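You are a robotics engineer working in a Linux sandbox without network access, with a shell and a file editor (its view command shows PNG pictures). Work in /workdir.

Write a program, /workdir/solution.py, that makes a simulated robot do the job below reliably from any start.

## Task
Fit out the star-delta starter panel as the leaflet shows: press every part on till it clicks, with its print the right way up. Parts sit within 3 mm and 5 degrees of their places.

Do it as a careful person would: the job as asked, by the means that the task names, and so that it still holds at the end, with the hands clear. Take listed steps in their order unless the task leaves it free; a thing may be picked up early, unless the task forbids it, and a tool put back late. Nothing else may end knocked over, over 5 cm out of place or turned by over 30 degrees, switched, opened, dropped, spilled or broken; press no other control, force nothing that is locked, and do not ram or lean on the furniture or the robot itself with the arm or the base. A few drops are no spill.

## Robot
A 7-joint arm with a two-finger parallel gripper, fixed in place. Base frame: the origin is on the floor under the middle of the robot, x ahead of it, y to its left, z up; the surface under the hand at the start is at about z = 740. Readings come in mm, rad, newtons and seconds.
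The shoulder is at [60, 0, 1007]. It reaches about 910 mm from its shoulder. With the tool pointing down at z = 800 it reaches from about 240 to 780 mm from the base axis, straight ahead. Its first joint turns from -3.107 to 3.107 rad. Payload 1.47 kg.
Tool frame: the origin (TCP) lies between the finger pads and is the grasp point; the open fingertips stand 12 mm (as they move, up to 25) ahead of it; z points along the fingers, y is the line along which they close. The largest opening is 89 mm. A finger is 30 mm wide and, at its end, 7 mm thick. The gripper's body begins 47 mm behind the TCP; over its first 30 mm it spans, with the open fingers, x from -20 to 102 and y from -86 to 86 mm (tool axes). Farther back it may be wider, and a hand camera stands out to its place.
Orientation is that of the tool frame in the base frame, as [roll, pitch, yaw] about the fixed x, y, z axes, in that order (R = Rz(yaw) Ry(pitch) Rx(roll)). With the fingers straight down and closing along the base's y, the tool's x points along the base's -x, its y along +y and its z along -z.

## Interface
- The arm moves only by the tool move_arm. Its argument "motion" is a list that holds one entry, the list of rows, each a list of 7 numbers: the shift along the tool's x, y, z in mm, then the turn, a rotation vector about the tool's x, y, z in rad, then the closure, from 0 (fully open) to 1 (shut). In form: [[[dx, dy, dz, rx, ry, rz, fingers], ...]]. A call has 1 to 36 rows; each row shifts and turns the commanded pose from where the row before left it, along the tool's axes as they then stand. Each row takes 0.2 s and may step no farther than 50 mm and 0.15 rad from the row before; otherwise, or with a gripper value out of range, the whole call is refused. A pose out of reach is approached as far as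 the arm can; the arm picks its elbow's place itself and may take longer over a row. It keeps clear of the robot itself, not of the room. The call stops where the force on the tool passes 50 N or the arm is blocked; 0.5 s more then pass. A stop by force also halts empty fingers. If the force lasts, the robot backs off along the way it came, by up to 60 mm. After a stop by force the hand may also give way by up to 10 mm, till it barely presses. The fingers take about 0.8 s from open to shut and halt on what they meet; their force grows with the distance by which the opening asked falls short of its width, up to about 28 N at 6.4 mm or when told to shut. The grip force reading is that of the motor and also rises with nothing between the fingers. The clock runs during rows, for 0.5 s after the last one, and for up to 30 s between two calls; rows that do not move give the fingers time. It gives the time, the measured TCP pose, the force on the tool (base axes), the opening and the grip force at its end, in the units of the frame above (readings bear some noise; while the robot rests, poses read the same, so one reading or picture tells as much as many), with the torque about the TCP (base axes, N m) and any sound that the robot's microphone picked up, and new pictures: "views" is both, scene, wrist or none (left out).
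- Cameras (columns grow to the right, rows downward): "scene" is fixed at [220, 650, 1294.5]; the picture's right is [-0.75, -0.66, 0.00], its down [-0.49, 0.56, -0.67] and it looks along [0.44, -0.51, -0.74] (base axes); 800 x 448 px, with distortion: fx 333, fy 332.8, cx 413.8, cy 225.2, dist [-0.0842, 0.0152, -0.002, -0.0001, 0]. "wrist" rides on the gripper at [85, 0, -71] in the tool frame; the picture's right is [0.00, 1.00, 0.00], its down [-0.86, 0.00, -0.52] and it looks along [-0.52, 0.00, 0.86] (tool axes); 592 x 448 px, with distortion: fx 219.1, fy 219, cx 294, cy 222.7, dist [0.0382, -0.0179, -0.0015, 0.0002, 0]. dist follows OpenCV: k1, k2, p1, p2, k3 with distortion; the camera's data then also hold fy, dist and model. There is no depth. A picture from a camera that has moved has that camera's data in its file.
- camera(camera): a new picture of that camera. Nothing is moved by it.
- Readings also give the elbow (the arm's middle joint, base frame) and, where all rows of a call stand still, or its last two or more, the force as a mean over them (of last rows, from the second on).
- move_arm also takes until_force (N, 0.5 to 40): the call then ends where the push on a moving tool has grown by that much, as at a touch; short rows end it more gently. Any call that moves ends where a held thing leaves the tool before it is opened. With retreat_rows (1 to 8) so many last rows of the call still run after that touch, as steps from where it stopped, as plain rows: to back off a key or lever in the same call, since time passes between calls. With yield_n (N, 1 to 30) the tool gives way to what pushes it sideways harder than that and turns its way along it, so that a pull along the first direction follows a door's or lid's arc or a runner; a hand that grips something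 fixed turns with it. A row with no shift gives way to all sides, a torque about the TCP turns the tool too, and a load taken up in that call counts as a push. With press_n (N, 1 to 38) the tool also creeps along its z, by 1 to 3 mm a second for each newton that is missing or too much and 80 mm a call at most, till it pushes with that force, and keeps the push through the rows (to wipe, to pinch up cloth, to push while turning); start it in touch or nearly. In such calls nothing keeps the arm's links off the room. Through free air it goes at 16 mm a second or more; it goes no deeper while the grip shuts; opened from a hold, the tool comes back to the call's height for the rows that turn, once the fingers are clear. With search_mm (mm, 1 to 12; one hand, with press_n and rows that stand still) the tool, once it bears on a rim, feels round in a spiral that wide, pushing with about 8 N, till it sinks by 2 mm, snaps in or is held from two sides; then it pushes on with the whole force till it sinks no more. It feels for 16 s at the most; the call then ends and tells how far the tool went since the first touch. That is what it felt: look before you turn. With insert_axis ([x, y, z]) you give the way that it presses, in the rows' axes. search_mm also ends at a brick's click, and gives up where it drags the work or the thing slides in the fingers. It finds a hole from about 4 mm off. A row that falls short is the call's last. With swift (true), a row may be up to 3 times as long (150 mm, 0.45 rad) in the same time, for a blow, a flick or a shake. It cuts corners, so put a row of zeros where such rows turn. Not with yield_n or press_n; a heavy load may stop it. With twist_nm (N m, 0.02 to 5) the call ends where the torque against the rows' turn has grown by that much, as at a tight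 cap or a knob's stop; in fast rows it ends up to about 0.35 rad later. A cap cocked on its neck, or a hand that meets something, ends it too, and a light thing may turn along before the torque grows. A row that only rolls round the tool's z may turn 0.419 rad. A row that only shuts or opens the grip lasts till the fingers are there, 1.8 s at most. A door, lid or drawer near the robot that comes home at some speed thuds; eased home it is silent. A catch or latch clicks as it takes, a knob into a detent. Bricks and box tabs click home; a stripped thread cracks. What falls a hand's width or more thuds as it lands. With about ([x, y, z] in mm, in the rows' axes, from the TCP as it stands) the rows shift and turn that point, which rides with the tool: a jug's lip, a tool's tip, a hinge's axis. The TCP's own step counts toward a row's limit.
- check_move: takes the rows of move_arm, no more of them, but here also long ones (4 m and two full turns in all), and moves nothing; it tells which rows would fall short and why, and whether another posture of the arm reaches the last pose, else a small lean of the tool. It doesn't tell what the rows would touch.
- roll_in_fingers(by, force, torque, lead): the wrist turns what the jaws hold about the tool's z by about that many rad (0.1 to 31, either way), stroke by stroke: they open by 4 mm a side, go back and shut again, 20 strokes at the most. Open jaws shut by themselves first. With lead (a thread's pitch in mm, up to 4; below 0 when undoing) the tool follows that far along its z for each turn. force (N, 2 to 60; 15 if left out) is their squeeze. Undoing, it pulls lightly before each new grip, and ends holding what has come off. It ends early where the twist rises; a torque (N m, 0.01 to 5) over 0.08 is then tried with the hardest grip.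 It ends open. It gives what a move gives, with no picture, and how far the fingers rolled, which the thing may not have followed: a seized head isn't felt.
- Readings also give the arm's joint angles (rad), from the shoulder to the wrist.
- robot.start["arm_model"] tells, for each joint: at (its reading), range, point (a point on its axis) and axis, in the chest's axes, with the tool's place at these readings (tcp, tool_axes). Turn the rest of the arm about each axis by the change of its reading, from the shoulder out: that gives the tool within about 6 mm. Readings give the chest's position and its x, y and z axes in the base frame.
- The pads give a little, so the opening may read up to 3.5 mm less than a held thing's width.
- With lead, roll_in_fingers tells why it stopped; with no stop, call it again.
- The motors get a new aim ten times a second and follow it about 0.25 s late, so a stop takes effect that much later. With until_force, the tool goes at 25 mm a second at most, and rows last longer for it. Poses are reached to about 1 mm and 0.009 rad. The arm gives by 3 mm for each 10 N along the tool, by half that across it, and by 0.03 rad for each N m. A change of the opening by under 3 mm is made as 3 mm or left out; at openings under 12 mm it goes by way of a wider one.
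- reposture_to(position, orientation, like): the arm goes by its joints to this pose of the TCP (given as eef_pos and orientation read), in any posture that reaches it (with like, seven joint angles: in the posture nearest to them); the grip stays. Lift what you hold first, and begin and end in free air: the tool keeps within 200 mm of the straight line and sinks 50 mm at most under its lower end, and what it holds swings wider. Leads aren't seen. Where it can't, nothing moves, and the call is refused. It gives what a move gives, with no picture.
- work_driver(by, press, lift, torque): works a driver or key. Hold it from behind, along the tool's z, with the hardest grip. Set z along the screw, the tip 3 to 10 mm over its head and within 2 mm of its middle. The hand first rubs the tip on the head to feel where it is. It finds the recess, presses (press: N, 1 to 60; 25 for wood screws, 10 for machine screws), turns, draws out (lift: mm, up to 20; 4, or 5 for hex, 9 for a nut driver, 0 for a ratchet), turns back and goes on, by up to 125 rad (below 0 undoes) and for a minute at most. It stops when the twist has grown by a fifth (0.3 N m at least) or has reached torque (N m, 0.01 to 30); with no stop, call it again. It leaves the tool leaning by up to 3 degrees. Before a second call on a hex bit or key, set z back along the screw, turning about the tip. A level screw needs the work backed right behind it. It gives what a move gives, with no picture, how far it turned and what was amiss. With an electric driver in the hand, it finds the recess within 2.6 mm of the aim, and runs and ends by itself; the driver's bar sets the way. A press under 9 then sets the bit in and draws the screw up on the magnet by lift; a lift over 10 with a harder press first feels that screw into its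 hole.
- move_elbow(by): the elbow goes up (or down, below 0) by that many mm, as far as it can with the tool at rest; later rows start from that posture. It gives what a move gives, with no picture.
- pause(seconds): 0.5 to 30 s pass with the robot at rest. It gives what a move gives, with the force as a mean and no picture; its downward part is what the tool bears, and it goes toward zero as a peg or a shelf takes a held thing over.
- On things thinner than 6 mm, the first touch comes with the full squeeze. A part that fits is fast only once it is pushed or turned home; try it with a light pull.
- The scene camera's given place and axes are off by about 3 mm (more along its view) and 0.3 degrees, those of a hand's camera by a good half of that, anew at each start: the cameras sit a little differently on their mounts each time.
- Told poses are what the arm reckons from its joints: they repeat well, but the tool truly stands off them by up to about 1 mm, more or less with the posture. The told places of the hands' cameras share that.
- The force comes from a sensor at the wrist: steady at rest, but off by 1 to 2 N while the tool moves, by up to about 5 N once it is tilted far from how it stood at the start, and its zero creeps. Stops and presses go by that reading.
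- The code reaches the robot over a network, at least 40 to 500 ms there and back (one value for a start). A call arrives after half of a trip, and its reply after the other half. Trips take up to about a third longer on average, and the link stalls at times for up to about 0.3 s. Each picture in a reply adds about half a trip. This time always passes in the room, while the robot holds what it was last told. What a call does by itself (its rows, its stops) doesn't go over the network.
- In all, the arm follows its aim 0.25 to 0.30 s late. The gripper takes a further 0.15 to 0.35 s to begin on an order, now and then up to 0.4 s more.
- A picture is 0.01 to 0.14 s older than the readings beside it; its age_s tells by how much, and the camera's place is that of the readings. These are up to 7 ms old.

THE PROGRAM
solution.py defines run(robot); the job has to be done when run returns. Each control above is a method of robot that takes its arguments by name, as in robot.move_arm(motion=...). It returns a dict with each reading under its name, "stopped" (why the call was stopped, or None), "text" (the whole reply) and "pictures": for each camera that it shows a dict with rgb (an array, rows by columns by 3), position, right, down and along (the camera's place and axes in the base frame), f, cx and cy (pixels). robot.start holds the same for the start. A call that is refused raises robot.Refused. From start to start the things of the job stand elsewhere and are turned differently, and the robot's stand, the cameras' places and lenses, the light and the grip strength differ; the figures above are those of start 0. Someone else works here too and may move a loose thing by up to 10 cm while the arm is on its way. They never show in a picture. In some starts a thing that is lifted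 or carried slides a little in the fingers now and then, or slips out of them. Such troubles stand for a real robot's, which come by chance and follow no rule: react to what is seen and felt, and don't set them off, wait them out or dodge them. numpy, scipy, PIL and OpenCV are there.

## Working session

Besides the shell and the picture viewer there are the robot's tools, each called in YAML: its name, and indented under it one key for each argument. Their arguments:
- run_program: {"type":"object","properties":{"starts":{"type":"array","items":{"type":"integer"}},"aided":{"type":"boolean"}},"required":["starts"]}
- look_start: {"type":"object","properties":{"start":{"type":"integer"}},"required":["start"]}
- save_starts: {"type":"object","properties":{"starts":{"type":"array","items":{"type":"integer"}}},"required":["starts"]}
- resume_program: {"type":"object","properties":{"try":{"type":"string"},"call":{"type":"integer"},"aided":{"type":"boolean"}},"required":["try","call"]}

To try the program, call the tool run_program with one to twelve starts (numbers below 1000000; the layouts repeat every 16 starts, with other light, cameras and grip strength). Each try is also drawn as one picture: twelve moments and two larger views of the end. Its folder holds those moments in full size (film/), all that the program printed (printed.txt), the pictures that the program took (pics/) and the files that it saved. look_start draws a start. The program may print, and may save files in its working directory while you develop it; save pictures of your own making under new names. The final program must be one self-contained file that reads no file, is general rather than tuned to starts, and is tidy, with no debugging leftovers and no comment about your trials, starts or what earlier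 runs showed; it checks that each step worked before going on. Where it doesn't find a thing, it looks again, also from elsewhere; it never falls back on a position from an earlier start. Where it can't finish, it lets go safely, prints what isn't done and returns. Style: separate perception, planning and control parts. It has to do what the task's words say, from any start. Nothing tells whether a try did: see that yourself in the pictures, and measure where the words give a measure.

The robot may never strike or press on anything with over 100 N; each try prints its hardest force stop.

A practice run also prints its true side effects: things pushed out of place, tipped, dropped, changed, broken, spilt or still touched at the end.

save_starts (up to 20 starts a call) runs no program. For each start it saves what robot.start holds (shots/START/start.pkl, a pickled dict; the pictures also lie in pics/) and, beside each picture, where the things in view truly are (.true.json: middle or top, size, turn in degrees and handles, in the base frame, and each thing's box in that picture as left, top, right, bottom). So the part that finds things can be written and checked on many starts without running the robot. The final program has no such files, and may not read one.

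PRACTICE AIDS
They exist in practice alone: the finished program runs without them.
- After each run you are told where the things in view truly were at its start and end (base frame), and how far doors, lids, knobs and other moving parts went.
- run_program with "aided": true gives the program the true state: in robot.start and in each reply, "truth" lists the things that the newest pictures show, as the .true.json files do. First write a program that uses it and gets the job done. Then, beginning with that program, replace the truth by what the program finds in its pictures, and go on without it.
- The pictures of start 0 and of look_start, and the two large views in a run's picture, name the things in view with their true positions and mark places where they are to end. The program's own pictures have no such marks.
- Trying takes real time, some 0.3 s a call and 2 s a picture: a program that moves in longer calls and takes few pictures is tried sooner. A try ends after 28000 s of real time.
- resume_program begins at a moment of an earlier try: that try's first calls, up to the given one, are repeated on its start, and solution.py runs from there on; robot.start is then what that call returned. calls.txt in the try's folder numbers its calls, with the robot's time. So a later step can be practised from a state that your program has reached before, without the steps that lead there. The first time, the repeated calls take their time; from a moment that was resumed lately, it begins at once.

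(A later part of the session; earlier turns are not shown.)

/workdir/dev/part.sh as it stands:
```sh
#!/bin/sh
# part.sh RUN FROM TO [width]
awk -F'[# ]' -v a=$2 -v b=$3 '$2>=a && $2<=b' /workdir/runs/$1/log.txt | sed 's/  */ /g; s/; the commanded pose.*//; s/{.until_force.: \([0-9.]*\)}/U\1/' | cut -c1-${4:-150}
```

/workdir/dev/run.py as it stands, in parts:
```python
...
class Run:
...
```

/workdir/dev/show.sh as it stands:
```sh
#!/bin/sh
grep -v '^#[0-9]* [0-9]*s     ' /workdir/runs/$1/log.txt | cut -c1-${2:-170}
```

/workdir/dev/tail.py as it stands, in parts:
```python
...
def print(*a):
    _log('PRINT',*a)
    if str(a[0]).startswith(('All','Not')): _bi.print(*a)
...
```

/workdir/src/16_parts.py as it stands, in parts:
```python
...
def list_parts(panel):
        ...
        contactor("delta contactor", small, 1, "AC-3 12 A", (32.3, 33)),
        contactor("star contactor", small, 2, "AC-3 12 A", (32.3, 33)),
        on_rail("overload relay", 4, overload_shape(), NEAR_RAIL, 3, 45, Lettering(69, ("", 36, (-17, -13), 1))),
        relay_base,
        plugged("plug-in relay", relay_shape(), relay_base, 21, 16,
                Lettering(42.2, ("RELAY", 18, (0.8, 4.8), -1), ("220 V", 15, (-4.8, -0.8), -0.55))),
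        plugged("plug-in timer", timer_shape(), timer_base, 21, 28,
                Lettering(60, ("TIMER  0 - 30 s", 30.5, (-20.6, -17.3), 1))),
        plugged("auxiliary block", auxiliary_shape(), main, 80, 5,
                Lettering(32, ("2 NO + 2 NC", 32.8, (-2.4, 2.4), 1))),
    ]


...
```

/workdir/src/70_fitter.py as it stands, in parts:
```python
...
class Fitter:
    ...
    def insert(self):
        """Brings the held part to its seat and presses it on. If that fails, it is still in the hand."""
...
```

```bash
cd /workdir; for s in 16 17 18 20 23 29 30 31; do echo "== $s"; sh dev/show.sh 014_start$s 170 | grep -E "DROP|PRINT|FALLEN|FORGET|INSEAT|AFRESH|END|SWING" | cut -c1-150; grep -n -i "stop\|blocked" runs/014_start$s/log.txt | grep -v "end stop" | grep -v "until_force" | cut -c1-220 | head -5; done
```

```text
== 16
#1 4s SWING 0 [ 0.51  0.03 -0.45  0.   -0.13 -0.01  0.12]
#5 12s SWING 0 [-0.52  0.03  0.45  0.01  0.13 -0.01 -0.12]
#9 20s SWING 0 [-0.54  0.04  0.47  0.    0.14 -0.01 -0.13]
#13 28s SWING 0 [-0.58  0.04  0.51  0.    0.15 -0.01 -0.13]
#19 41s SWING 0 [ 0.55  0.01 -0.55  0.   -0.06 -0.    0.04]
#23 50s SWING 0 [ 0.55  0.01 -0.54  0.01 -0.05 -0.    0.03]
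#29 74s SWING 0 [-0.76  0.16  0.72  0.03  0.48 -0.1  -0.4 ]
#33 90s SWING 0 [ 0.97  0.2  -0.71  0.02 -0.37 -0.1   0.41]
#38 101s SWING 0 [-0.74  0.11  0.57  0.01  0.27 -0.05 -0.3 ]
#42 108s SWING 0 [-0.53  0.04  0.42  0.01  0.18 -0.03 -0.19]
#50 129s SWING 0 [ 0.64 -0.04 -0.67  0.01  0.17 -0.01 -0.11]
#54 138s SWING 0 [ 0.55 -0.03 -0.57  0.01  0.14 -0.01 -0.09]
#60 152s SWING 0 [-0.76  0.12  0.59  0.01  0.28 -0.05 -0.3 ]
#64 160s SWING 0 [-0.53  0.05  0.41  0.01  0.18 -0.02 -0.2 ]
#72 180s SWING 0 [ 0.63 -0.03 -0.65  0.01  0.17 -0.01 -0.12]
#76 189s SWING 0 [ 0.57 -0.03 -0.59  0.01  0.14 -0.01 -0.09]
#87 225s SWING 0 [-2.44  1.46  2.32 -0.04  0.86  0.2  -0.56]
#94 240s SWING 0 [-0.55  0.    0.55 -0.02 -0.07 -0.08  0.13]
#102 260s SWING 0 [ 0.32 -0.08 -0.54  0.    0.35 -0.   -0.22]
#115 289s SWING 0 [ 0.58 -0.01 -0.59  0.    0.01 -0.01 -0.01]
#135 333s SWING 0 [ 0.44 -0.1  -0.61  0.02  0.33 -0.08 -0.25]
#148 361s SWING 0 [ 0.52  0.01 -0.52  0.   -0.04 -0.    0.03]
#164 390s SWING 0 [ 0.48 -0.04 -0.55  0.02  0.18 -0.1  -0.14]
#183 435s SWING 0 [-0.94  0.03  0.93  0.01  0.09 -0.01 -0.07]
#236 561s SWING 0 [ 0.79 -0.06 -0.88  0.03  0.26 -0.23 -0.11]
#255 614s SWING 0 [-1.06  0.02  1.06  0.01  0.07 -0.01 -0.05]
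#269 641s SWING 0 [-0.56  0.04  0.56  0.01  0.16 -0.01 -0.14]
#318 758s SWING 25 [ 0.68 -0.14 -0.76  0.04  0.28 -0.21 -0.18]
#332 790s SWING 0 [-0.77 -0.02  0.78  0.   -0.08 -0.01  0.06]
#379 888s SWING 0 [ 0.53 -0.02 -0.55  0.02  0.06 -0.04 -0.06]
#393 922s SWING 0 [-0.55  0.01  0.55 -0.    0.04  0.01 -0.03]
#447 1040s SWING 0 [-0.92  0.05  0.9   0.    0.12 -0.01 -0.1 ]
#510 1181s SWING 100 [ 0.7  -0.97 -1.2  -0.01  1.46  0.26 -0.71]
#553 1274s SWING 0 [-0.67  0.    0.66  0.01  0.03 -0.   -0.02]
#595 1362s SWING 0 [-0.69  0.06  0.62  0.01  0.22 -0.02 -0.19]
#598 1371s SWING 0 [-0.55  0.07  0.46  0.01  0.29 -0.05 -0.27]
#601 1376s PRINT All parts are mounted.
#601 1376s END real 1109 cpu 56
584:#414 968s     move 4  [347.5, 164.4, 845.5] F [-0.5, -0.1, 0.4] g 53.5 stopped in row 3: the force on the tool passed its limit at 50 N (the readings are from after the stop); the c
== 17
#3 9s SWING 0 [ 0.56  0.04 -0.48  0.   -0.15 -0.01  0.13]
#7 18s SWING 0 [ 0.52  0.03 -0.46  0.   -0.13 -0.01  0.12]
#11 27s SWING 0 [ 0.58  0.04 -0.5   0.01 -0.15 -0.02  0.13]
#17 42s SWING 0 [-0.59  0.01  0.58  0.01  0.08 -0.01 -0.06]
#21 52s SWING 0 [-0.56  0.01  0.55  0.01  0.07 -0.01 -0.05]
#24 58s SWING 0 [-0.53  0.01  0.52 -0.    0.06 -0.01 -0.05]
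#27 70s SWING 0 [ 0.91  0.17 -0.87  0.01 -0.41 -0.06  0.34]
#33 102s SWING 0 [-0.53 -0.12  0.67  0.03 -0.46 -0.08  0.27]
#41 125s SWING 0 [ 0.43 -0.07 -0.51  0.02  0.4  -0.05 -0.25]
#77 214s SWING 0 [-0.67 -0.06  0.76  0.02 -0.25 -0.18  0.14]
#97 262s FORGET green terminal block
#98 264s PRINT A step is given up: the green terminal block slipped out.
#99 268s SWING 0 [ 0.55 -0.07 -0.65  0.01  0.26 -0.03 -0.18]
#104 283s SWING 0 [-0.64 -0.09  0.76  0.01 -0.31 -0.04  0.2 ]
#106 287s FALLEN green terminal block 1.10 [ 515. -351.  767.] [0. 0. 1.] panel [350.  51.  27.] 4
#113 310s FORGET green terminal block
#114 311s PRINT A step is given up: the green terminal block slipped out.
#115 315s SWING 0 [ 0.62 -0.08 -0.7   0.01  0.27 -0.03 -0.19]
#120 330s SWING 0 [-0.63 -0.1   0.75  0.02 -0.35 -0.05  0.23]
#122 334s FALLEN green terminal block 1.12 [ 542. -366.  767.] [ 0. -0.  1.] panel [365.  78.  27.] 4
#140 381s SWING 0 [ 0.88 -0.19 -0.98  0.03  0.29 -0.12 -0.28]
#159 436s SWING 0 [-0.76 -0.06  0.79  0.01 -0.17 -0.02  0.13]
#172 467s SWING 160 [-1.23 -0.13  1.1  -0.16 -0.26  0.82  0.47]
#181 492s SWING 0 [-0.78 -0.04  0.8   0.01 -0.12 -0.12  0.07]
#207 554s SWING 25 [ 0.51 -0.13 -0.81  0.05  0.59 -0.27 -0.22]
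#216 576s SWING 25 [-0.39 -0.25  0.57 -0.03 -0.58  0.21  0.27]
#225 598s SWING 0 [ 0.32 -0.08 -0.52  0.03  0.41 -0.06 -0.2 ]
#233 620s SWING 0 [-0.92 -0.07  0.94  0.   -0.2  -0.02  0.15]
#260 681s SWING 0 [-0.62  0.    0.62 -0.   -0.02 -0.01  0.01]
#337 868s SWING 0 [ 0.5  -0.07 -0.58  0.01  0.31 -0.03 -0.21]
#344 889s SWING 0 [-0.8  -0.05  0.82  0.01 -0.17 -0.01  0.12]
#346 892s FORGET timer base
#347 894s PRINT A step is given up: the timer base slipped out.
#348 897s SWING 0 [-0.78  0.04  0.74  0.01  0.12 -0.01 -0.1 ]
#353 913s FALLEN timer base 0.99 [549.  -4. 768.] [-0.01 -0.33  0.94] panel [ 3. 85. 28.] 4
#413 1066s SWING 0 [-0.35 -0.15  0.56 -0.01 -0.5   0.09  0.25]
#428 1104s SWING 0 [ 0.37 -0.08 -0.6   0.01  0.43 -0.06 -0.21]
#486 1265s SWING 25 [-0.71 -0.13  0.76  0.03 -0.25 -0.2   0.16]
#518 1346s SWING 0 [ 0.87  0.06 -0.89  0.   -0.21 -0.02  0.15]
#574 1477s SWING 0 [ 0.39 -0.09 -0.67  0.05  0.43 -0.19 -0.19]
#582 1498s SWING 0 [-0.4  -0.13  0.52 -0.03 -0.38  0.15  0.23]
#596 1527s FORGET plug-in timer
#597 1529s PRINT A step is given up: the plug-in timer slipped out.
#601 1545s SWING 0 [ 0.49 -0.05 -0.58  0.01  0.22 -0.02 -0.15]
#603 1548s FALLEN plug-in timer 1.06 [580. 223. 773.] [0. 0. 1.] panel [-224.  115.   33.] 4
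#610 1582s SWING 0 [-0.79 -0.05  0.81 -0.   -0.15 -0.    0.11]
#623 1610s SWING 0 [ 0.45 -0.06 -0.52  0.02  0.28 -0.03 -0.18]
#630 1629s SWING 0 [-0.56  0.04  0.55  0.01  0.2  -0.01 -0.15]
#646 1664s SWING 0 [-0.61  0.06  0.55  0.01  0.24 -0.03 -0.21]
#649 1669s PRINT All parts are mounted.
#649 1669s END real 1283 cpu 72
131:#96 260s     move 23  [556.6, -323.4, 838.7] F [0.8, 0.6, 0.3] g 0.0 stopped in row 7: the held thing left the tool; the commanded pose is now the measured one
158:#112 308s     move 13  [508.0, -354.8, 832.1] F [0.5, -0.3, 0.0] g 0.8 stopped in row 1: the held thing left the tool; the commanded pose is now the measured one
500:#345 891s     repo 0  [526.9, 10.6, 871.2] F [-0.5, -0.9, 0.0] g 0.0 stopped: the held thing left the tool; the commanded pose is now the measured one
885:#595 1526s     move 26  [610.6, 196.7, 824.2] F [-0.6, -0.1, 1.1] g 29.5 stopped in row 7: the held thing left the tool; the commanded pose is now the measured one
== 18
#3 9s SWING 0 [-0.67  0.06  0.58  0.    0.18 -0.01 -0.16]
#7 18s SWING 0 [-0.54  0.04  0.47  0.    0.15 -0.01 -0.12]
#11 26s SWING 0 [-0.59  0.04  0.51  0.    0.15 -0.01 -0.14]
#17 41s SWING 0 [ 0.55  0.01 -0.54 -0.   -0.06  0.    0.04]
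#21 50s SWING 0 [ 0.57  0.02 -0.56  0.   -0.08 -0.01  0.06]
#27 74s SWING 0 [-0.75  0.16  0.71  0.02  0.48 -0.1  -0.4 ]
#32 98s SWING 0 [-0.73 -0.06  0.78  0.03 -0.18 -0.15  0.11]
#51 144s SWING 0 [ 0.95 -0.01 -0.94  0.    0.03 -0.   -0.02]
#90 234s SWING 0 [ 0.94  0.14 -0.95 -0.   -0.38  0.    0.3 ]
#95 245s PRINT A step is given up: the fingers missed the red terminal block.
#96 252s FORGET red terminal block
#96 252s PRINT A step is given up: a part is no longer where it was.
#100 268s FALLEN red terminal block 1.20 [266. 262. 748.] [-1. -0.  0.] panel [-211. -150.    8.] 4
#119 322s SWING 25 [-0.36 -0.27  0.64 -0.03 -0.67  0.21  0.27]
#245 619s SWING 25 [-0.56 -0.28  0.69 -0.04 -0.53  0.23  0.31]
#249 631s SWING 0 [ 0.54 -0.04 -0.56  0.01  0.02  0.09  0.02]
#302 754s SWING 0 [ 0.6  -0.01 -0.61 -0.    0.06 -0.   -0.04]
#327 811s SWING 25 [-0.33 -0.15  0.56 -0.03 -0.48  0.09  0.22]
#353 866s SWING 0 [ 0.51 -0.08 -0.62  0.01  0.23 -0.07 -0.2 ]
#367 897s SWING 0 [-0.56  0.01  0.56  0.    0.03 -0.   -0.02]
#462 1139s SWING 0 [-0.44 -0.05  0.51  0.01 -0.22 -0.02  0.15]
#487 1201s SWING 0 [ 0.51 -0.04 -0.45  0.03  0.57 -0.06 -0.44]
#524 1288s SWING 0 [ 0.54  0.02 -0.54  0.   -0.09 -0.    0.07]
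#556 1365s SWING 0 [ 0.47  0.02 -0.51  0.02  0.18 -0.14 -0.08]
#565 1388s SWING 25 [-0.33 -0.17  0.55 -0.03 -0.45  0.15  0.2 ]
#607 1471s FORGET plug-in timer
#607 1471s PRINT A step is given up: the plug-in timer did not click.
#611 1486s FALLEN plug-in timer 0.93 [614.  60. 764.] [ 0. -1.  0.] panel [ -9. 198.  24.] 4
#654 1588s SWING 0 [ 1.1   0.16 -1.09 -0.02 -0.22  0.09  0.22]
#689 1666s SWING 0 [-0.51  0.07  0.44  0.01  0.28 -0.04 -0.26]
#692 1671s PRINT All parts are mounted.
#692 1671s END real 1328 cpu 70
866:#592 1443s PRESSTOP
874:#600 1458s     move 1  [488.4, 62.4, 860.8] F [1.4, -0.3, 9.1] g 28.1 stopped in row 1: the held thing left the tool; the commanded pose is now the measured one
882:#607 1471s     move 4  [499.5, 62.3, 900.0] F [-0.3, -0.2, -0.1] g 29.5 stopped in row 3: the held thing left the tool; the commanded pose is now the measured one
== 20
#1 4s SWING 0 [ 0.68  0.06 -0.59  0.   -0.19 -0.02  0.16]
#5 12s SWING 0 [-0.51  0.02  0.45  0.01  0.13 -0.02 -0.12]
#9 19s SWING 0 [-0.55  0.03  0.47  0.01  0.14 -0.01 -0.12]
#13 27s SWING 0 [-0.59  0.04  0.51  0.01  0.16 -0.02 -0.14]
#19 40s SWING 0 [ 0.55  0.01 -0.54 -0.   -0.06 -0.    0.04]
#23 49s SWING 0 [ 0.53  0.01 -0.52  0.   -0.06 -0.    0.04]
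#27 64s SWING 0 [-0.57  0.05  0.54  0.01  0.23 -0.03 -0.19]
#34 96s SWING 0 [-0.53 -0.01  0.55  0.01 -0.08 -0.07  0.05]
#54 147s SWING 25 [ 0.88 -0.24 -0.97  0.    0.53 -0.04 -0.37]
#69 179s SWING 25 [-0.31 -0.07  0.64  0.05 -0.63 -0.18  0.2 ]
#79 202s SWING 25 [ 0.53 -0.24 -0.7  -0.03  0.54  0.16 -0.32]
#88 222s SWING 0 [ 0.48 -0.02 -0.54  0.03  0.18 -0.14 -0.09]
#96 242s SWING 0 [-0.37 -0.13  0.56 -0.01 -0.4   0.09  0.25]
#122 298s SWING 0 [ 0.57 -0.03 -0.59  0.02  0.09 -0.05 -0.08]
#141 340s SWING 25 [-0.8  -0.21  0.94 -0.02 -0.48 -0.02  0.33]
#174 417s SWING 0 [ 0.45 -0.05 -0.52  0.01  0.24 -0.02 -0.17]
#205 488s SWING 0 [-0.52 -0.14  0.39 -0.03 -1.17  0.03  0.92]
#260 621s SWING 0 [ 0.05 -0.02 -0.19  0.09 -0.83  0.01  0.79]
#290 687s SWING 25 [ 0.54 -0.22 -0.63 -0.02  0.36  0.2  -0.26]
#317 739s SWING 0 [ 0.53  0.03 -0.52  0.01 -0.16 -0.01  0.12]
#371 856s SWING 25 [-0.37 -0.25  0.54 -0.03 -0.52  0.25  0.22]
#429 994s SWING 0 [-0.47 -0.07  0.59  0.01 -0.32 -0.04  0.2 ]
#437 1016s SWING 0 [ 0.72  0.05 -0.69  0.01 -0.2  -0.02  0.16]
#451 1045s SWING 0 [-0.14 -0.04  0.19  0.   -0.53 -0.    0.36]
#459 1062s SWING 25 [-0.39 -0.21  0.62 -0.03 -0.51  0.17  0.25]
#468 1078s SWING 100 [ 0.55 -0.16 -0.66  0.02  0.61 -0.25 -0.58]
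#477 1098s SWING 25 [ 0.38 -0.18 -0.61 -0.03  0.49  0.12 -0.24]
#509 1162s SWING 0 [ 0.57 -0.05 -0.59  0.01  0.22 -0.02 -0.17]
#523 1192s SWING 100 [-0.21 -0.13  0.41 -0.03 -0.57  0.04  0.31]
#531 1207s PRINT A step is given up: the fingers missed the plug-in relay.
#532 1215s SWING 100 [ 0.25 -0.21 -0.48 -0.08  0.6   0.19 -0.21]
#636 1437s SWING 0 [-0.66  0.1   0.66  0.01  0.37 -0.05 -0.3 ]
#650 1464s SWING 0 [ 0.53  0.05 -0.47  0.01 -0.21 -0.02  0.19]
#655 1477s PRINT All parts are mounted.
#655 1477s END real 1174 cpu 68
== 23
#3 9s SWING 0 [-0.66  0.06  0.57  0.01  0.18 -0.02 -0.15]
#7 16s SWING 0 [-0.53  0.03  0.46  0.01  0.14 -0.01 -0.12]
#11 24s SWING 0 [-0.59  0.04  0.51  0.01  0.16 -0.02 -0.14]
#17 36s SWING 0 [ 0.56  0.01 -0.54  0.01 -0.06 -0.01  0.04]
#21 45s SWING 0 [ 0.57  0.02 -0.56  0.   -0.07 -0.01  0.05]
#27 68s SWING 0 [-0.59  0.06  0.57  0.01  0.24 -0.02 -0.2 ]
#101 238s SWING 0 [ 0.39 -0.15 -0.69 -0.01  0.49  0.06 -0.27]
#115 268s SWING 0 [-0.51 -0.06  0.58  0.01 -0.26 -0.03  0.17]
#169 389s SWING 0 [-0.62 -0.1   0.65  0.01 -0.03  0.16 -0.05]
#252 573s SWING 50 [ 0.76 -0.4  -0.8  -0.08  0.65  0.4  -0.35]
#273 619s SWING 25 [-1.07 -0.36  1.23  0.   -0.6  -0.08  0.41]
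#281 640s SWING 0 [ 0.8  -0.12 -0.87  0.01  0.36 -0.05 -0.25]
#342 760s SWING 0 [ 0.55  0.01 -0.55 -0.   -0.05  0.01  0.04]
#387 867s SWING 0 [-0.54 -0.13  0.69  0.01 -0.31 -0.01  0.27]
#407 916s SWING 0 [ 0.62  0.06 -0.59  0.   -0.21 -0.02  0.18]
#429 957s FORGET star contactor
#430 958s PRINT A step is given up: the star contactor slipped out.
#434 971s FALLEN delta contactor 1.18 [349. 465. 762.] [-1.  0. -0.] panel [-364. -117.   22.] 4
#513 1157s SWING 0 [-0.53 -0.02  0.54  0.06 -0.42 -0.12  0.3 ]
#522 1178s SWING 50 [ 0.59 -0.64 -1.06 -0.    1.12  0.22 -0.56]
#579 1300s SWING 0 [ 0.37 -0.06 -0.58  0.04  0.52 -0.14 -0.23]
#593 1328s SWING 0 [-0.49 -0.1   0.63  0.02 -0.43 -0.06  0.26]
#596 1337s SWING 0 [ 0.45 -0.08 -0.57  0.01  0.39 -0.05 -0.23]
#618 1384s SWING 0 [-0.61  0.07  0.54  0.01  0.25 -0.04 -0.22]
#621 1389s PRINT All parts are mounted.
#621 1389s END real 1147 cpu 68
618:#428 955s     move 26  [365.8, 463.3, 824.1] F [-0.4, 1.9, 0.6] g 0.0 stopped in row 6: the held thing left the tool; the commanded pose is now the measured one
== 29
#4 11s SWING 0 [-0.55  0.04  0.48  0.    0.14 -0.01 -0.12]
#8 18s SWING 0 [-0.55  0.04  0.49  0.    0.14 -0.01 -0.12]
#16 37s SWING 0 [ 0.57  0.02 -0.56 -0.   -0.07 -0.    0.05]
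#20 45s SWING 0 [ 0.6   0.02 -0.59 -0.   -0.07 -0.01  0.05]
#25 66s SWING 0 [-0.9   0.25  0.84  0.04  0.59 -0.17 -0.5 ]
#47 124s SWING 0 [-0.53 -0.01  0.54  0.01 -0.05 -0.07  0.04]
#61 155s SWING 0 [ 1.3  -0.06 -1.3   0.    0.12 -0.01 -0.09]
#92 220s SWING 0 [ 0.55  0.02 -0.54 -0.   -0.06 -0.    0.05]
#104 242s SWING 0 [ 0.56  0.01 -0.56 -0.01 -0.05  0.02  0.04]
#112 262s SWING 0 [-0.49 -0.04  0.53  0.02 -0.16 -0.17  0.11]
#125 296s SWING 0 [ 1.13  0.08 -1.12 -0.   -0.16 -0.01  0.12]
#150 348s SWING 0 [-0.6   0.05  0.59  0.    0.2  -0.02 -0.15]
#174 401s SWING 25 [ 0.67 -0.18 -0.74  0.01  0.55 -0.04 -0.37]
#216 502s PRINT A step is given up: the fingers missed the three-pole breaker.
#217 508s FORGET three-pole breaker
#217 508s PRINT A step is given up: a part is no longer where it was.
#221 522s FALLEN three-pole breaker 1.18 [425. 305. 767.] [ 1.  0. -0.] panel [-254.    9.   27.] 4
#223 536s SWING 0 [ 0.48 -0.06 -0.56  0.01  0.33 -0.04 -0.22]
#232 558s SWING 25 [-0.65 -0.23  0.83  0.02 -0.7  -0.09  0.42]
#247 592s SWING 50 [ 0.55 -0.45 -0.64 -0.08  0.95  0.38 -0.51]
#261 623s SWING 0 [-0.68  0.    0.69 -0.    0.    0.    0.  ]
#339 789s SWING 0 [-0.26  0.03  0.23  0.1  -0.63 -0.1   0.52]
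#348 811s SWING 100 [ 0.79 -0.97 -1.24 -0.04  1.42  0.21 -0.75]
#375 864s SWING 0 [-0.35 -0.08  0.53 -0.   -0.33  0.01  0.21]
#394 905s SWING 0 [ 0.64  0.11 -0.59  0.01 -0.37 -0.07  0.32]
#451 1036s SWING 0 [-0.53 -0.    0.53  0.01 -0.01 -0.01  0.01]
#465 1068s SWING 0 [-0.49 -0.04  0.55  0.03 -0.16 -0.1   0.13]
#479 1101s SWING 0 [ 0.64  0.03 -0.63 -0.01 -0.07  0.    0.06]
#575 1306s SWING 0 [ 0.56  0.03 -0.56  0.   -0.13 -0.01  0.1 ]
#598 1356s PRINT All parts are mounted.
#598 1356s END real 1114 cpu 72
== 30
#1 4s SWING 0 [ 0.57  0.04 -0.5   0.   -0.15 -0.01  0.14]
#5 12s SWING 0 [-0.57  0.05  0.5  -0.    0.16 -0.01 -0.14]
#9 20s SWING 0 [-0.53  0.03  0.46  0.01  0.14 -0.01 -0.12]
#13 27s SWING 0 [-0.58  0.04  0.51  0.01  0.15 -0.01 -0.14]
#19 41s SWING 0 [ 0.55  0.01 -0.54  0.01 -0.06 -0.01  0.05]
#23 50s SWING 0 [ 0.55  0.01 -0.54  0.   -0.06 -0.01  0.05]
#32 92s SWING 0 [-0.43 -0.09  0.52 -0.03 -0.24  0.11  0.17]
#40 112s SWING 0 [ 0.45 -0.01 -0.55  0.02  0.3  -0.18 -0.15]
#123 300s SWING 25 [ 0.4  -0.23 -0.6  -0.04  0.57  0.2  -0.27]
#165 397s FORGET blue terminal block
#166 398s PRINT A step is given up: the blue terminal block slipped out.
#170 412s SWING 0 [-0.59 -0.08  0.71  0.   -0.3  -0.03  0.2 ]
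#172 415s FALLEN blue terminal block 1.21 [654.  95. 767.] [-0. -0.  1.] panel [245.  14.  27.] 4
#173 426s SWING 0 [ 0.44 -0.07 -0.57  0.01  0.35 -0.04 -0.21]
#192 463s SWING 25 [ 0.26 -0.05 -0.29  0.07  0.37 -0.05 -0.37]
#200 477s PRINT A step is given up: the fingers missed the left end stop.
#201 479s SWING 25 [ 0.23 -0.06 -0.27  0.09  0.43 -0.03 -0.44]
#204 483s FORGET left end stop
#204 483s PRINT A step is given up: a part is no longer where it was.
#207 494s SWING 0 [-0.46 -0.06  0.57  0.   -0.29 -0.02  0.18]
#210 501s FALLEN left end stop 1.16 [ 662. -142.  746.] [-1. -0.  0.] panel [ 418. -148.    6.] 4
#212 514s SWING 0 [ 0.33 -0.01 -0.24  0.21  1.24 -0.13 -1.11]
#221 536s SWING 100 [-0.66 -0.74  1.15 -0.05 -1.16  0.23  0.56]
#226 552s SWING 25 [ 0.46 -0.27 -0.79 -0.02  0.68  0.1  -0.34]
#235 570s SWING 0 [-0.43 -0.07  0.54  0.02 -0.33 -0.04  0.21]
#266 639s SWING 0 [ 0.32 -0.04 -0.55  0.02  0.35 -0.15 -0.16]
#357 853s SWING 0 [ 0.28 -0.06 -0.55  0.02  0.36 -0.08 -0.18]
#408 973s SWING 0 [ 0.6   0.03 -0.58 -0.   -0.1  -0.    0.08]
#453 1074s FORGET star contactor
#453 1074s PRINT A step is given up: the star contactor slipped out.
#457 1089s FALLEN delta contactor 1.07 [477. 534. 780.] [-0. -0.  1.] panel [-190.  199.   40.] 4
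#524 1259s FORGET relay base
#525 1260s PRINT A step is given up: the relay base slipped out.
#529 1274s FALLEN relay base 1.19 [546.  35. 754.] [ 0.  0. -1.] panel [ 211. -105.   14.] 4
#535 1289s PRINT A step is given up: the fingers missed the relay base.
#582 1402s PRINT A step is given up: the fingers missed the plug-in relay.
#601 1450s SWING 25 [ 0.91 -0.17 -0.94 -0.01  0.35  0.02 -0.25]
#639 1526s SWING 25 [ 0.74 -0.35 -0.82 -0.05  0.58  0.31 -0.35]
#700 1658s PRINT All parts are mounted.
#700 1658s END real 1273 cpu 76
223:#164 396s     move 2  [642.6, 99.8, 832.2] F [0.4, 0.2, 0.2] g 5.2 stopped in row 2: the held thing left the tool; the commanded pose is now the measured one
660:#452 1072s     move 18  [508.1, 446.4, 911.6] F [-0.2, 0.0, 0.5] g 23.7 stopped in row 7: the held thing left the tool; the commanded pose is now the measured one
777:#523 1258s     move 25  [544.1, 111.2, 846.3] F [-0.2, 0.0, 0.2] g 0.0 stopped in row 18: the held thing left the tool; the commanded pose is now the measured one
== 31
#2 10s SWING 0 [-1.38  0.43  1.03  0.04  0.58 -0.19 -0.52]
#7 23s SWING 0 [ 0.77  0.09 -0.66  0.   -0.22 -0.02  0.2 ]
#11 33s SWING 0 [ 0.56  0.04 -0.49  0.   -0.14 -0.01  0.12]
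#19 55s SWING 0 [-0.57  0.01  0.56  0.    0.07 -0.01 -0.05]
#23 65s SWING 0 [-0.71  0.03  0.7  -0.01  0.1  -0.   -0.07]
#26 79s SWING 0 [ 1.02  0.21 -0.96  0.02 -0.44 -0.09  0.35]
#30 92s SWING 0 [-0.58  0.08  0.56  0.02  0.33 -0.05 -0.28]
#46 143s SWING 0 [-0.52  0.05  0.51 -0.02  0.11  0.1  -0.08]
#54 164s SWING 0 [ 0.48 -0.01 -0.53  0.02  0.19 -0.17 -0.09]
#89 245s SWING 0 [-1.24  0.46  1.3  -0.07  0.63  0.39 -0.47]
#121 332s SWING 0 [ 0.49 -0.14 -0.73  0.04  0.4  -0.11 -0.27]
#141 390s SWING 100 [-1.68 -0.57  1.73 -0.15 -0.47  0.21  0.36]
#153 419s SWING 160 [-2.21 -0.99  2.18 -0.28 -0.26  0.42  0.37]
#196 538s SWING 0 [ 0.26  0.01 -0.18  0.17  1.01 -0.1  -0.9 ]
#215 591s SWING 0 [-0.64  0.    0.64  0.   -0.01 -0.    0.01]
#233 634s SWING 0 [-0.68  0.01  0.67  0.    0.04 -0.   -0.03]
#252 681s SWING 0 [ 0.4  -0.1  -0.63  0.05  0.35 -0.15 -0.24]
#342 908s SWING 0 [-0.61  0.03  0.59 -0.01  0.01  0.05  0.  ]
#375 1003s SWING 25 [ 0.56 -0.11 -0.77  0.04  0.47 -0.24 -0.22]
#409 1094s SWING 0 [-0.43 -0.07  0.56  0.   -0.4  -0.04  0.23]
#459 1230s SWING 0 [ 0.45  0.04 -0.5   0.01 -0.3  -0.03  0.22]
#503 1337s SWING 0 [ 0.36 -0.01 -0.6   0.04  0.45 -0.23 -0.13]
#564 1496s SWING 0 [-0.81  0.17  0.67  0.03  0.44 -0.11 -0.41]
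#567 1502s PRINT All parts are mounted.
#567 1502s END real 1162 cpu 57
```

View /workdir/runs/014_start16/film.png

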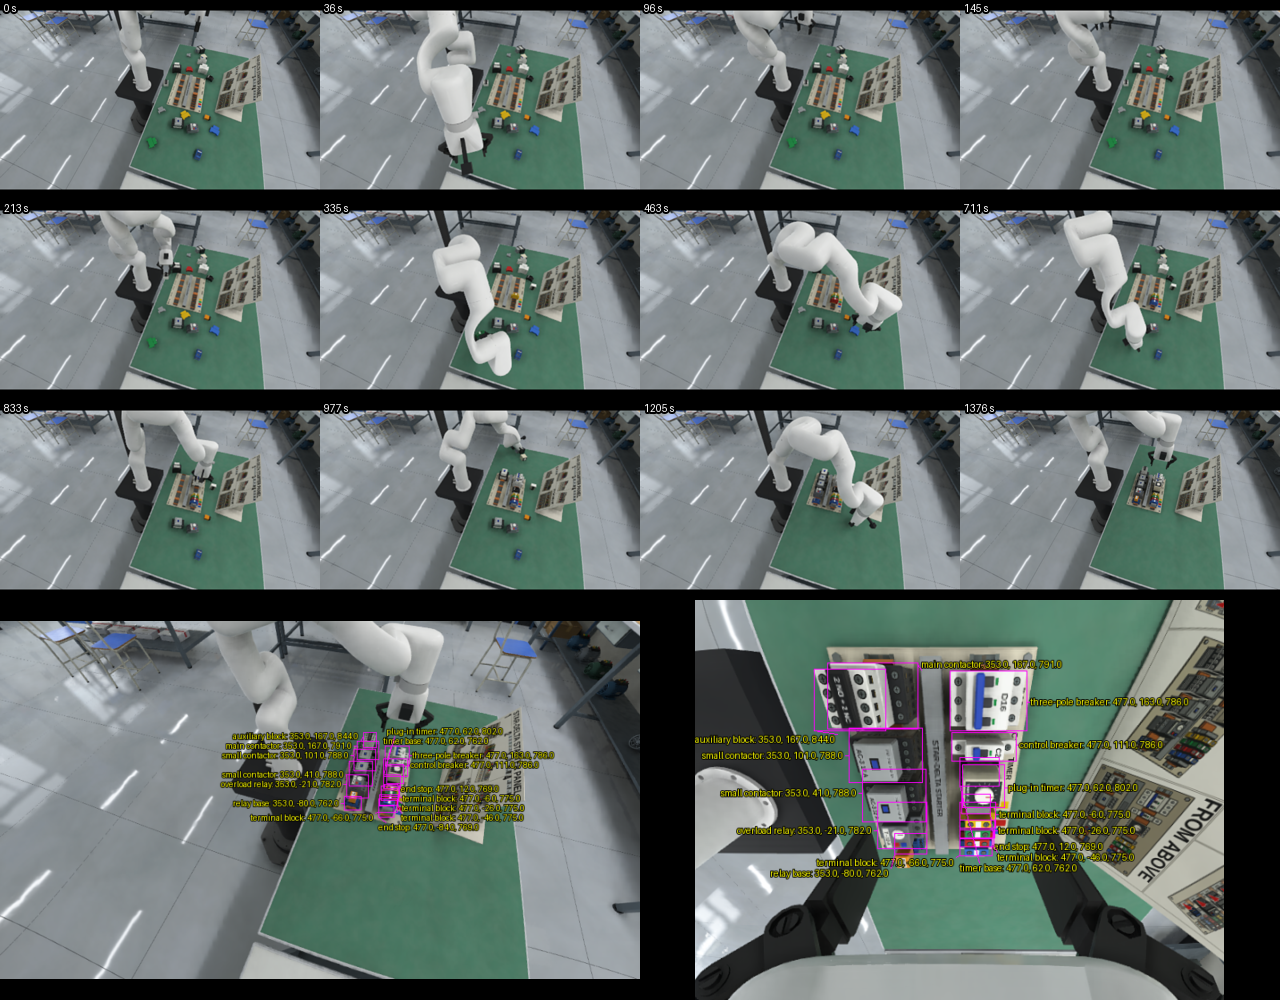

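```bash
cd /workdir && sh dev/part.sh 014_start16 405 422 | cut -c1-230; echo; sh dev/part.sh 014_start18 576 612 | cut -c1-230
```

```text
#405 952s move 10 U4 [352.9, 167.2, 828.1] F [-0.7, 0.5, -3.4] g 41.9 stopped in row 8: the force on the tool changed by as much as was asked
#406 954s move 6 {'press_n': 8} [352.8, 167.2, 828.0] F [0.2, -0.1, 3.6] g 41.9
#407 955s move 6 {'press_n': 14} [353.3, 167.5, 828.0] F [-1.7, -1.4, 10.8] g 41.9
#408 957s move 6 {'press_n': 21} [353.1, 167.4, 828.0] F [-1.6, -0.6, 15.8] g 41.9
#409 959s move 6 {'press_n': 28} [352.9, 167.6, 827.9] F [-1.4, -1.4, 22.8] g 41.9
#410 961s move 6 {'press_n': 34} [353.0, 167.7, 827.6] F [-1.7, -0.4, 28.1] g 41.9
#411 963s move 6 {'press_n': 38} [352.8, 167.4, 826.2] F [-1.6, -1.3, 31.3] g 41.9 heard: snap
#412 964s move 3 [352.7, 167.4, 826.2] F [15.0, 11.8, -10.0] g 41.9
#412 964s PRESSED main contactor True touch 1.8 8:1.7 14:1.7 21:1.7 28:1.6 34:1.3 38:-0.1 off [-0.6 -0.5 -0.1] [ 0.3 0.3 -0.1]
#413 966s move 1 [352.9, 167.4, 826.4] F [-0.6, 0.0, 0.1] g 53.5
#414 968s move 4 [347.5, 164.4, 845.5] F [-0.5, -0.1, 0.4] g 53.5 stopped in row 3: the force on the tool passed its limit at 50 N (the readings are f
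#414 968s TAKE delta contactor up[0. 0. 1.] w 75.0 axis 1 tilt 40 at [434. 588. 762.]
#415 972s move 17 [431.5, 585.7, 851.9] F [-0.4, -0.2, -0.5] g 86.8
#415 972s REVIEW delta contactor q0.91 d0.2;
#416 973s move 1 [431.8, 586.0, 843.3] F [-0.4, -0.2, -0.7] g 86.8
#417 977s move 17 U8 [432.6, 585.8, 767.9] F [-0.5, -0.1, -0.5] g 86.8
#418 979s move 1 [432.5, 585.7, 768.3] F [-1.1, -0.2, -0.4] g 75.2
#418 979s GRIP delta contactor q0.82 d0.8 err [ 0.2 0. -0.1]
#419 981s move 2 [432.6, 585.9, 799.8] F [-0.8, -0.1, -3.4] g 75.2
#419 981s SETDOWN delta contactor False
#420 982s move 1 [432.7, 586.1, 799.9] F [-0.9, -0.2, -3.3] g 75.2
#421 987s move 20 [406.4, 312.9, 815.6] F [-1.3, 0.5, -3.3] g 75.2
#422 988s move 1 [406.4, 312.9, 815.7] F [-1.2, 0.5, -3.4] g 75.2

#576 1409s move 17 U8 [565.0, 309.9, 792.5] F [-0.1, -0.1, 0.3] g 60.5
#577 1412s move 1 [565.0, 309.9, 792.7] F [-0.3, -0.1, 0.3] g 48.0
#577 1412s GRIP plug-in timer q0.58 d0.8 err [ 0.1 -0.3 0.2]
#578 1413s move 2 [564.2, 309.3, 824.4] F [-0.2, -0.3, -1.1] g 48.0
#578 1413s INSERT plug-in timer
#579 1419s move 26 [478.5, 61.9, 873.3] F [-0.5, -0.1, -0.8] g 48.0
#579 1419s INK plug-in timer 0.05 
#579 1419s HOST [-0.02 -0.14 0.14 0.02 0. 0.02]
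#580 1420s move 1 [478.3, 62.0, 871.3] F [-0.1, 0.1, -1.0] g 48.0
#581 1423s move 8 U6 [477.8, 61.8, 838.7] F [-0.3, -0.2, -0.8] g 48.0
#581 1423s INK plug-in timer -0.03 
#581 1423s HOST [ 0.21 0.02 0. -0. -0. -0.01]
#582 1424s move 2 [478.1, 61.8, 834.3] F [-0.3, -0.2, -0.8] g 48.0
#583 1426s move 9 U4 [478.6, 61.9, 827.5] F [-0.4, 0.0, 0.4] g 48.0 stopped in row 5: the force on the tool changed by as much as was asked
#584 1428s move 6 {'press_n': 8} [478.5, 62.0, 827.5] F [-1.5, -1.0, 7.5] g 48.0
#585 1430s move 6 {'press_n': 14} [478.4, 61.8, 827.5] F [-1.3, 0.3, 12.5] g 48.0
#586 1432s move 6 {'press_n': 21} [478.3, 61.9, 827.5] F [-2.4, -0.5, 19.8] g 48.0
#587 1434s move 6 {'press_n': 28} [477.9, 62.0, 827.5] F [-2.4, -0.6, 26.5] g 48.0
#588 1435s move 1 [478.3, 62.0, 827.4] F [-2.5, -0.4, 25.6] g 48.0
#589 1437s move 6 {'press_n': 34} [478.3, 62.4, 826.9] F [-2.0, -0.2, 32.3] g 48.0
#590 1439s move 6 {'press_n': 38} [478.2, 63.1, 820.0] F [0.6, 1.3, 30.7] g 48.0
#591 1441s move 3 [471.9, 61.9, 821.4] F [2.0, 0.5, 5.5] g 48.0
#591 1441s PRESSED plug-in timer False touch 6.5 8:6.5 14:6.5 21:6.5 28:6.5 N 34:5.9 38:-1.0 off [-0. -5.9 0.4] [-0.5 0.2 0.1]
#592 1443s move 1 [471.9, 61.9, 821.4] F [0.0, -0.1, 0.1] g 60.5
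#592 1443s PRESSTOP
#593 1444s move 2 [469.1, 61.7, 861.5] F [0.0, -0.1, 0.1] g 60.5
#594 1446s move 6 [477.8, 62.1, 865.7] F [-0.3, -0.4, 0.0] g 30.5
#595 1448s move 7 U4 [479.1, 62.3, 862.0] F [0.0, -0.1, 0.0] g 30.5 stopped in row 4: the force on the tool changed by as much as was asked
#596 1450s move 6 {'press_n': 8} [480.9, 62.4, 860.4] F [0.9, 0.0, 7.3] g 30.7
#597 1451s move 1 [482.8, 62.2, 860.6] F [0.6, -0.5, 7.8] g 30.7
#598 1454s move 6 {'press_n': 14} [483.8, 62.4, 861.3] F [0.9, -1.0, 11.6] g 28.3
#599 1457s move 6 {'press_n': 21} [485.7, 62.4, 859.4] F [1.6, -0.3, 17.0] g 33.1
#600 1458s move 1 [488.4, 62.4, 860.8] F [1.4, -0.3, 9.1] g 28.1 stopped in row 1: the held thing left the tool
#601 1460s move 6 {'press_n': 28} [499.8, 62.7, 855.2] F [8.7, -0.9, 21.1] g 32.9
#602 1462s move 3 [505.6, 62.4, 854.1] F [10.5, 0.0, 22.5] g 33.6
#603 1464s move 6 {'press_n': 34} [508.6, 62.5, 853.2] F [3.9, -1.0, 34.1] g 33.1
#604 1466s move 1 [507.8, 62.5, 853.4] F [5.1, -0.3, 31.6] g 33.1
#605 1468s move 6 {'press_n': 38} [509.1, 62.8, 853.0] F [4.1, -0.7, 37.4] g 33.1
#606 1470s move 3 [505.8, 62.6, 855.6] F [6.1, 0.0, 15.2] g 30.7
#606 1470s PRESSED top False touch 8.3 8:6.7 N 14:7.6 21:5.7 N 28:1.5 N 34:-0.5 N 38:-0.7 off [-0.6 28.1 1.9] [-1.1 -0.3 -0.2]
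#607 1471s move 4 [499.5, 62.3, 900.0] F [-0.3, -0.2, -0.1] g 29.5 stopped in row 3: the held thing left the tool
#607 1471s FORGET plug-in timer
#607 1471s PRINT A step is given up: the plug-in timer did not click.
#607 1471s ROUND [478. 63. 801.]
#608 1474s move 12 [439.8, 75.6, 910.1] F [0.0, -0.2, 0.1] g 88.8
#609 1478s move 15 [488.6, 99.8, 911.0] F [-0.2, -0.3, 0.0] g 88.8
#610 1482s move 15 [516.6, 50.3, 911.2] F [-0.2, -0.2, 0.4] g 88.8
#611 1486s move 15 [468.5, 22.9, 910.9] F [-0.3, -0.3, 0.2] g 88.8
#611 1486s FALLEN plug-in timer 0.93 [614. 60. 764.] [ 0. -1. 0.] panel [ -9. 198. 24.] 4
#611 1486s FIND []
#611 1486s TAKE plug-in timer up[1. 0. 0.] w 52.5 axis 2 tilt 30 at [614. 60. 764.]
#612 1491s move 7 [615.0, 41.7, 887.8] F [-0.4, -0.2, 0.2] g 64.8
#612 1491s REVIEW plug-in timer q0.89 d0.7;
```

```bash
cd /workdir && grep -h "PRESSED \(plug-in\|aux\|top\)" runs/01[1-4]_start*/log.txt | sed 's/^#[0-9]* [0-9]*s PRESSED //' | sort | cut -c1-130 | awk '{print}' | sed 's/plug-in //; s/auxiliary block/aux/' | sed 's/ off .*//' | column -c 200 | head -70
```

```text
bash: column: command not found
```

```bash
cd /workdir && cat dev/run.py | head -60; cat > dev/n1.py <<'E'
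import sys; sys.path.insert(0,'dev')
from run import *
R=Run('014_start16')
for n in range(404,416):
    name,k,q=R.L[n]; print(n,np.round(q['joint angles'],2),np.round(q['elbow']),q['eef_pos'],np.round(q['orientation'],3))
print(R.L[414][2]['text'][:900])
E
python dev/n1.py
```

```text
exec(open('/workdir/dev/env.py').read())
from PIL import Image
import os
class Run:
    def __init__(s,name):
        s.d='/workdir/runs/'+name; s.L={}; f=open(s.d+'/replies.pkl','rb')
        while True:
            try: n,k,r=pickle.load(f)
            except Exception: break
            if isinstance(r,dict): s.L[r.get('n',0)]=(n,k,r)
        s.ev=[]; f=open(s.d+'/events.pkl','rb')
        while True:
            try: e=pickle.load(f)
            except Exception: break
            s.ev+=e if isinstance(e,list) else [e]
        st=[e for e in s.ev if e[1]=='stock'][0]; s.mount,s.panel=st[2],st[3]; s.poses=st[4]
        s.pics=sorted((f for f in os.listdir(s.d+'/pics') if f.endswith('wrist.png')),key=lambda f:int(f.split('_')[0]))
        ns=[n for n in sorted(s.L) if n and 'wrist' in s.L[n][2].get('pictures',{})]
        s.pics=[p for p in s.pics if not p.startswith('000')]
        s.file=dict(zip(ns,s.pics)); s.gain=None
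        A=np.concatenate([np.c_[toolof(s.L[n][2])[:3,:3],np.eye(3)] for n in ns]); b=np.concatenate([np.array(s.L[n][2]['pictures']['wrist']['position'])-s.L[n][2]['eef_pos'] for n in ns])
        s.offset=np.linalg.lstsq(A,b,rcond=None)[0][3:]
    def view(s,n):
        r=s.L[n][2]; p=dict(r['pictures']['wrist']); p['rgb']=np.array(Image.open(s.d+'/pics/'+s.file[n]).convert('RGB'))
        if s.gain is None:
            s.gain=np.ones(3); s.gain=s.view(sorted(s.file)[2]).gain
        return View(p,shift(*s.offset)@toolof(r),r['finger_gap'],s.mount,s.gain)
    def events(s,kind): return [(e[0],*e[2:]) for e in s.ev if e[1]==kind]
PARTS=Scene().parts
def scene_at(R,n):
    """The Scene as the program believed it before call n."""
    S=Scene(); S.panel.pose=R.panel; S.mount=R.mount; st=R.events('stock')[0][-1]
    S.bench=Thing('bench',Shape([box(MAT,*st[0][:2],(-30,0))],edge_step=200),st[1])
    S.leaflet=[Thing("leaflet",LEAFLET_SHEET,st[2],4),Thing("foot",LEAFLET_FOOT,pose(turn(Z*np.arctan2(st[2][1,0],st[2][0,0]))[:3,:3],st[2][:3,3]),2)]
    e=[e for e in R.ev if e[1] in('review','find') and e[0]<=n][-1]
    for p,(T,m) in zip(S.parts,e[2]): p.pose,p.mounted=T,m
    return S
404 [ 0.81 -0.24 -0.3   2.68 -0.11  0.69 -0.97] [  58.  -25. 1304.] [353.2, 166.9, 840.3] [-3.14  0.    1.57]
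405 [ 0.81 -0.2  -0.3   2.7  -0.1   0.64 -0.98] [  65.  -17. 1304.] [352.9, 167.2, 828.1] [-3.14  0.    1.57]
406 [ 0.81 -0.2  -0.3   2.7  -0.1   0.64 -0.97] [  65.  -17. 1304.] [352.8, 167.2, 828.0] [-3.14  0.    1.56]
407 [ 0.81 -0.19 -0.3   2.69 -0.09  0.65 -0.98] [  67.  -16. 1304.] [353.3, 167.5, 828.0] [-3.13  0.    1.57]
408 [ 0.81 -0.2  -0.3   2.69 -0.09  0.64 -0.98] [  66.  -16. 1304.] [353.1, 167.4, 828.0] [-3.14 -0.    1.57]
409 [ 0.81 -0.2  -0.3   2.7  -0.09  0.64 -0.98] [  65.  -17. 1304.] [352.9, 167.6, 827.9] [ 3.14 -0.    1.57]
410 [ 0.81 -0.2  -0.3   2.7  -0.1   0.63 -0.98] [  65.  -17. 1304.] [353.0, 167.7, 827.6] [ 3.14 -0.    1.57]
411 [ 0.81 -0.2  -0.3   2.7  -0.1   0.62 -0.97] [  66.  -16. 1304.] [352.8, 167.4, 826.2] [ 3.13 -0.    1.57]
412 [ 0.8  -0.2  -0.3   2.71 -0.1   0.62 -0.97] [  64.  -17. 1304.] [352.7, 167.4, 826.2] [ 3.13 -0.    1.57]
413 [ 0.8  -0.2  -0.3   2.7  -0.1   0.62 -0.98] [  65.  -17. 1304.] [352.9, 167.4, 826.4] [ 3.13 -0.    1.57]
414 [ 0.79 -0.27 -0.29  2.7  -0.1   0.71 -0.97] [  50.  -32. 1303.] [347.5, 164.4, 845.5] [-3.13 -0.01  1.57]
415 [ 1.24  0.62 -0.3   1.83 -0.63  0.06  0.94] [ 144.  194. 1217.] [431.5, 585.7, 851.9] [ 3.14 -0.7   0.73]
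time_s: 967.7
eef_pos: [347.5, 164.4, 845.5]
orientation: [-3.135, -0.006, 1.567]
ft_force: [-0.5, -0.1, 0.4]
moment: [0.01, -0.07, 0.02]
finger_gap: 53.5
grasp_force: 0.0
joint angles: [0.794, -0.269, -0.29, 2.697, -0.105, 0.71, -0.974]
elbow: [50.0, -32.0, 1302.9]
joints allow a turn about the tool's z of: [4.189, -2.793]
chest position: [-0.0, -0.0, 1007.0]
chest axes: [[1.0, 0.0, 0.0], [0.0, 1.0, 0.0], [0.0, 0.0, 1.0]]
stops so far: 1, the hardest at 50 N
stopped in row 3: the force on the tool passed its limit at 50 N (the readings are from after the stop); the commanded pose is now the measured one
```

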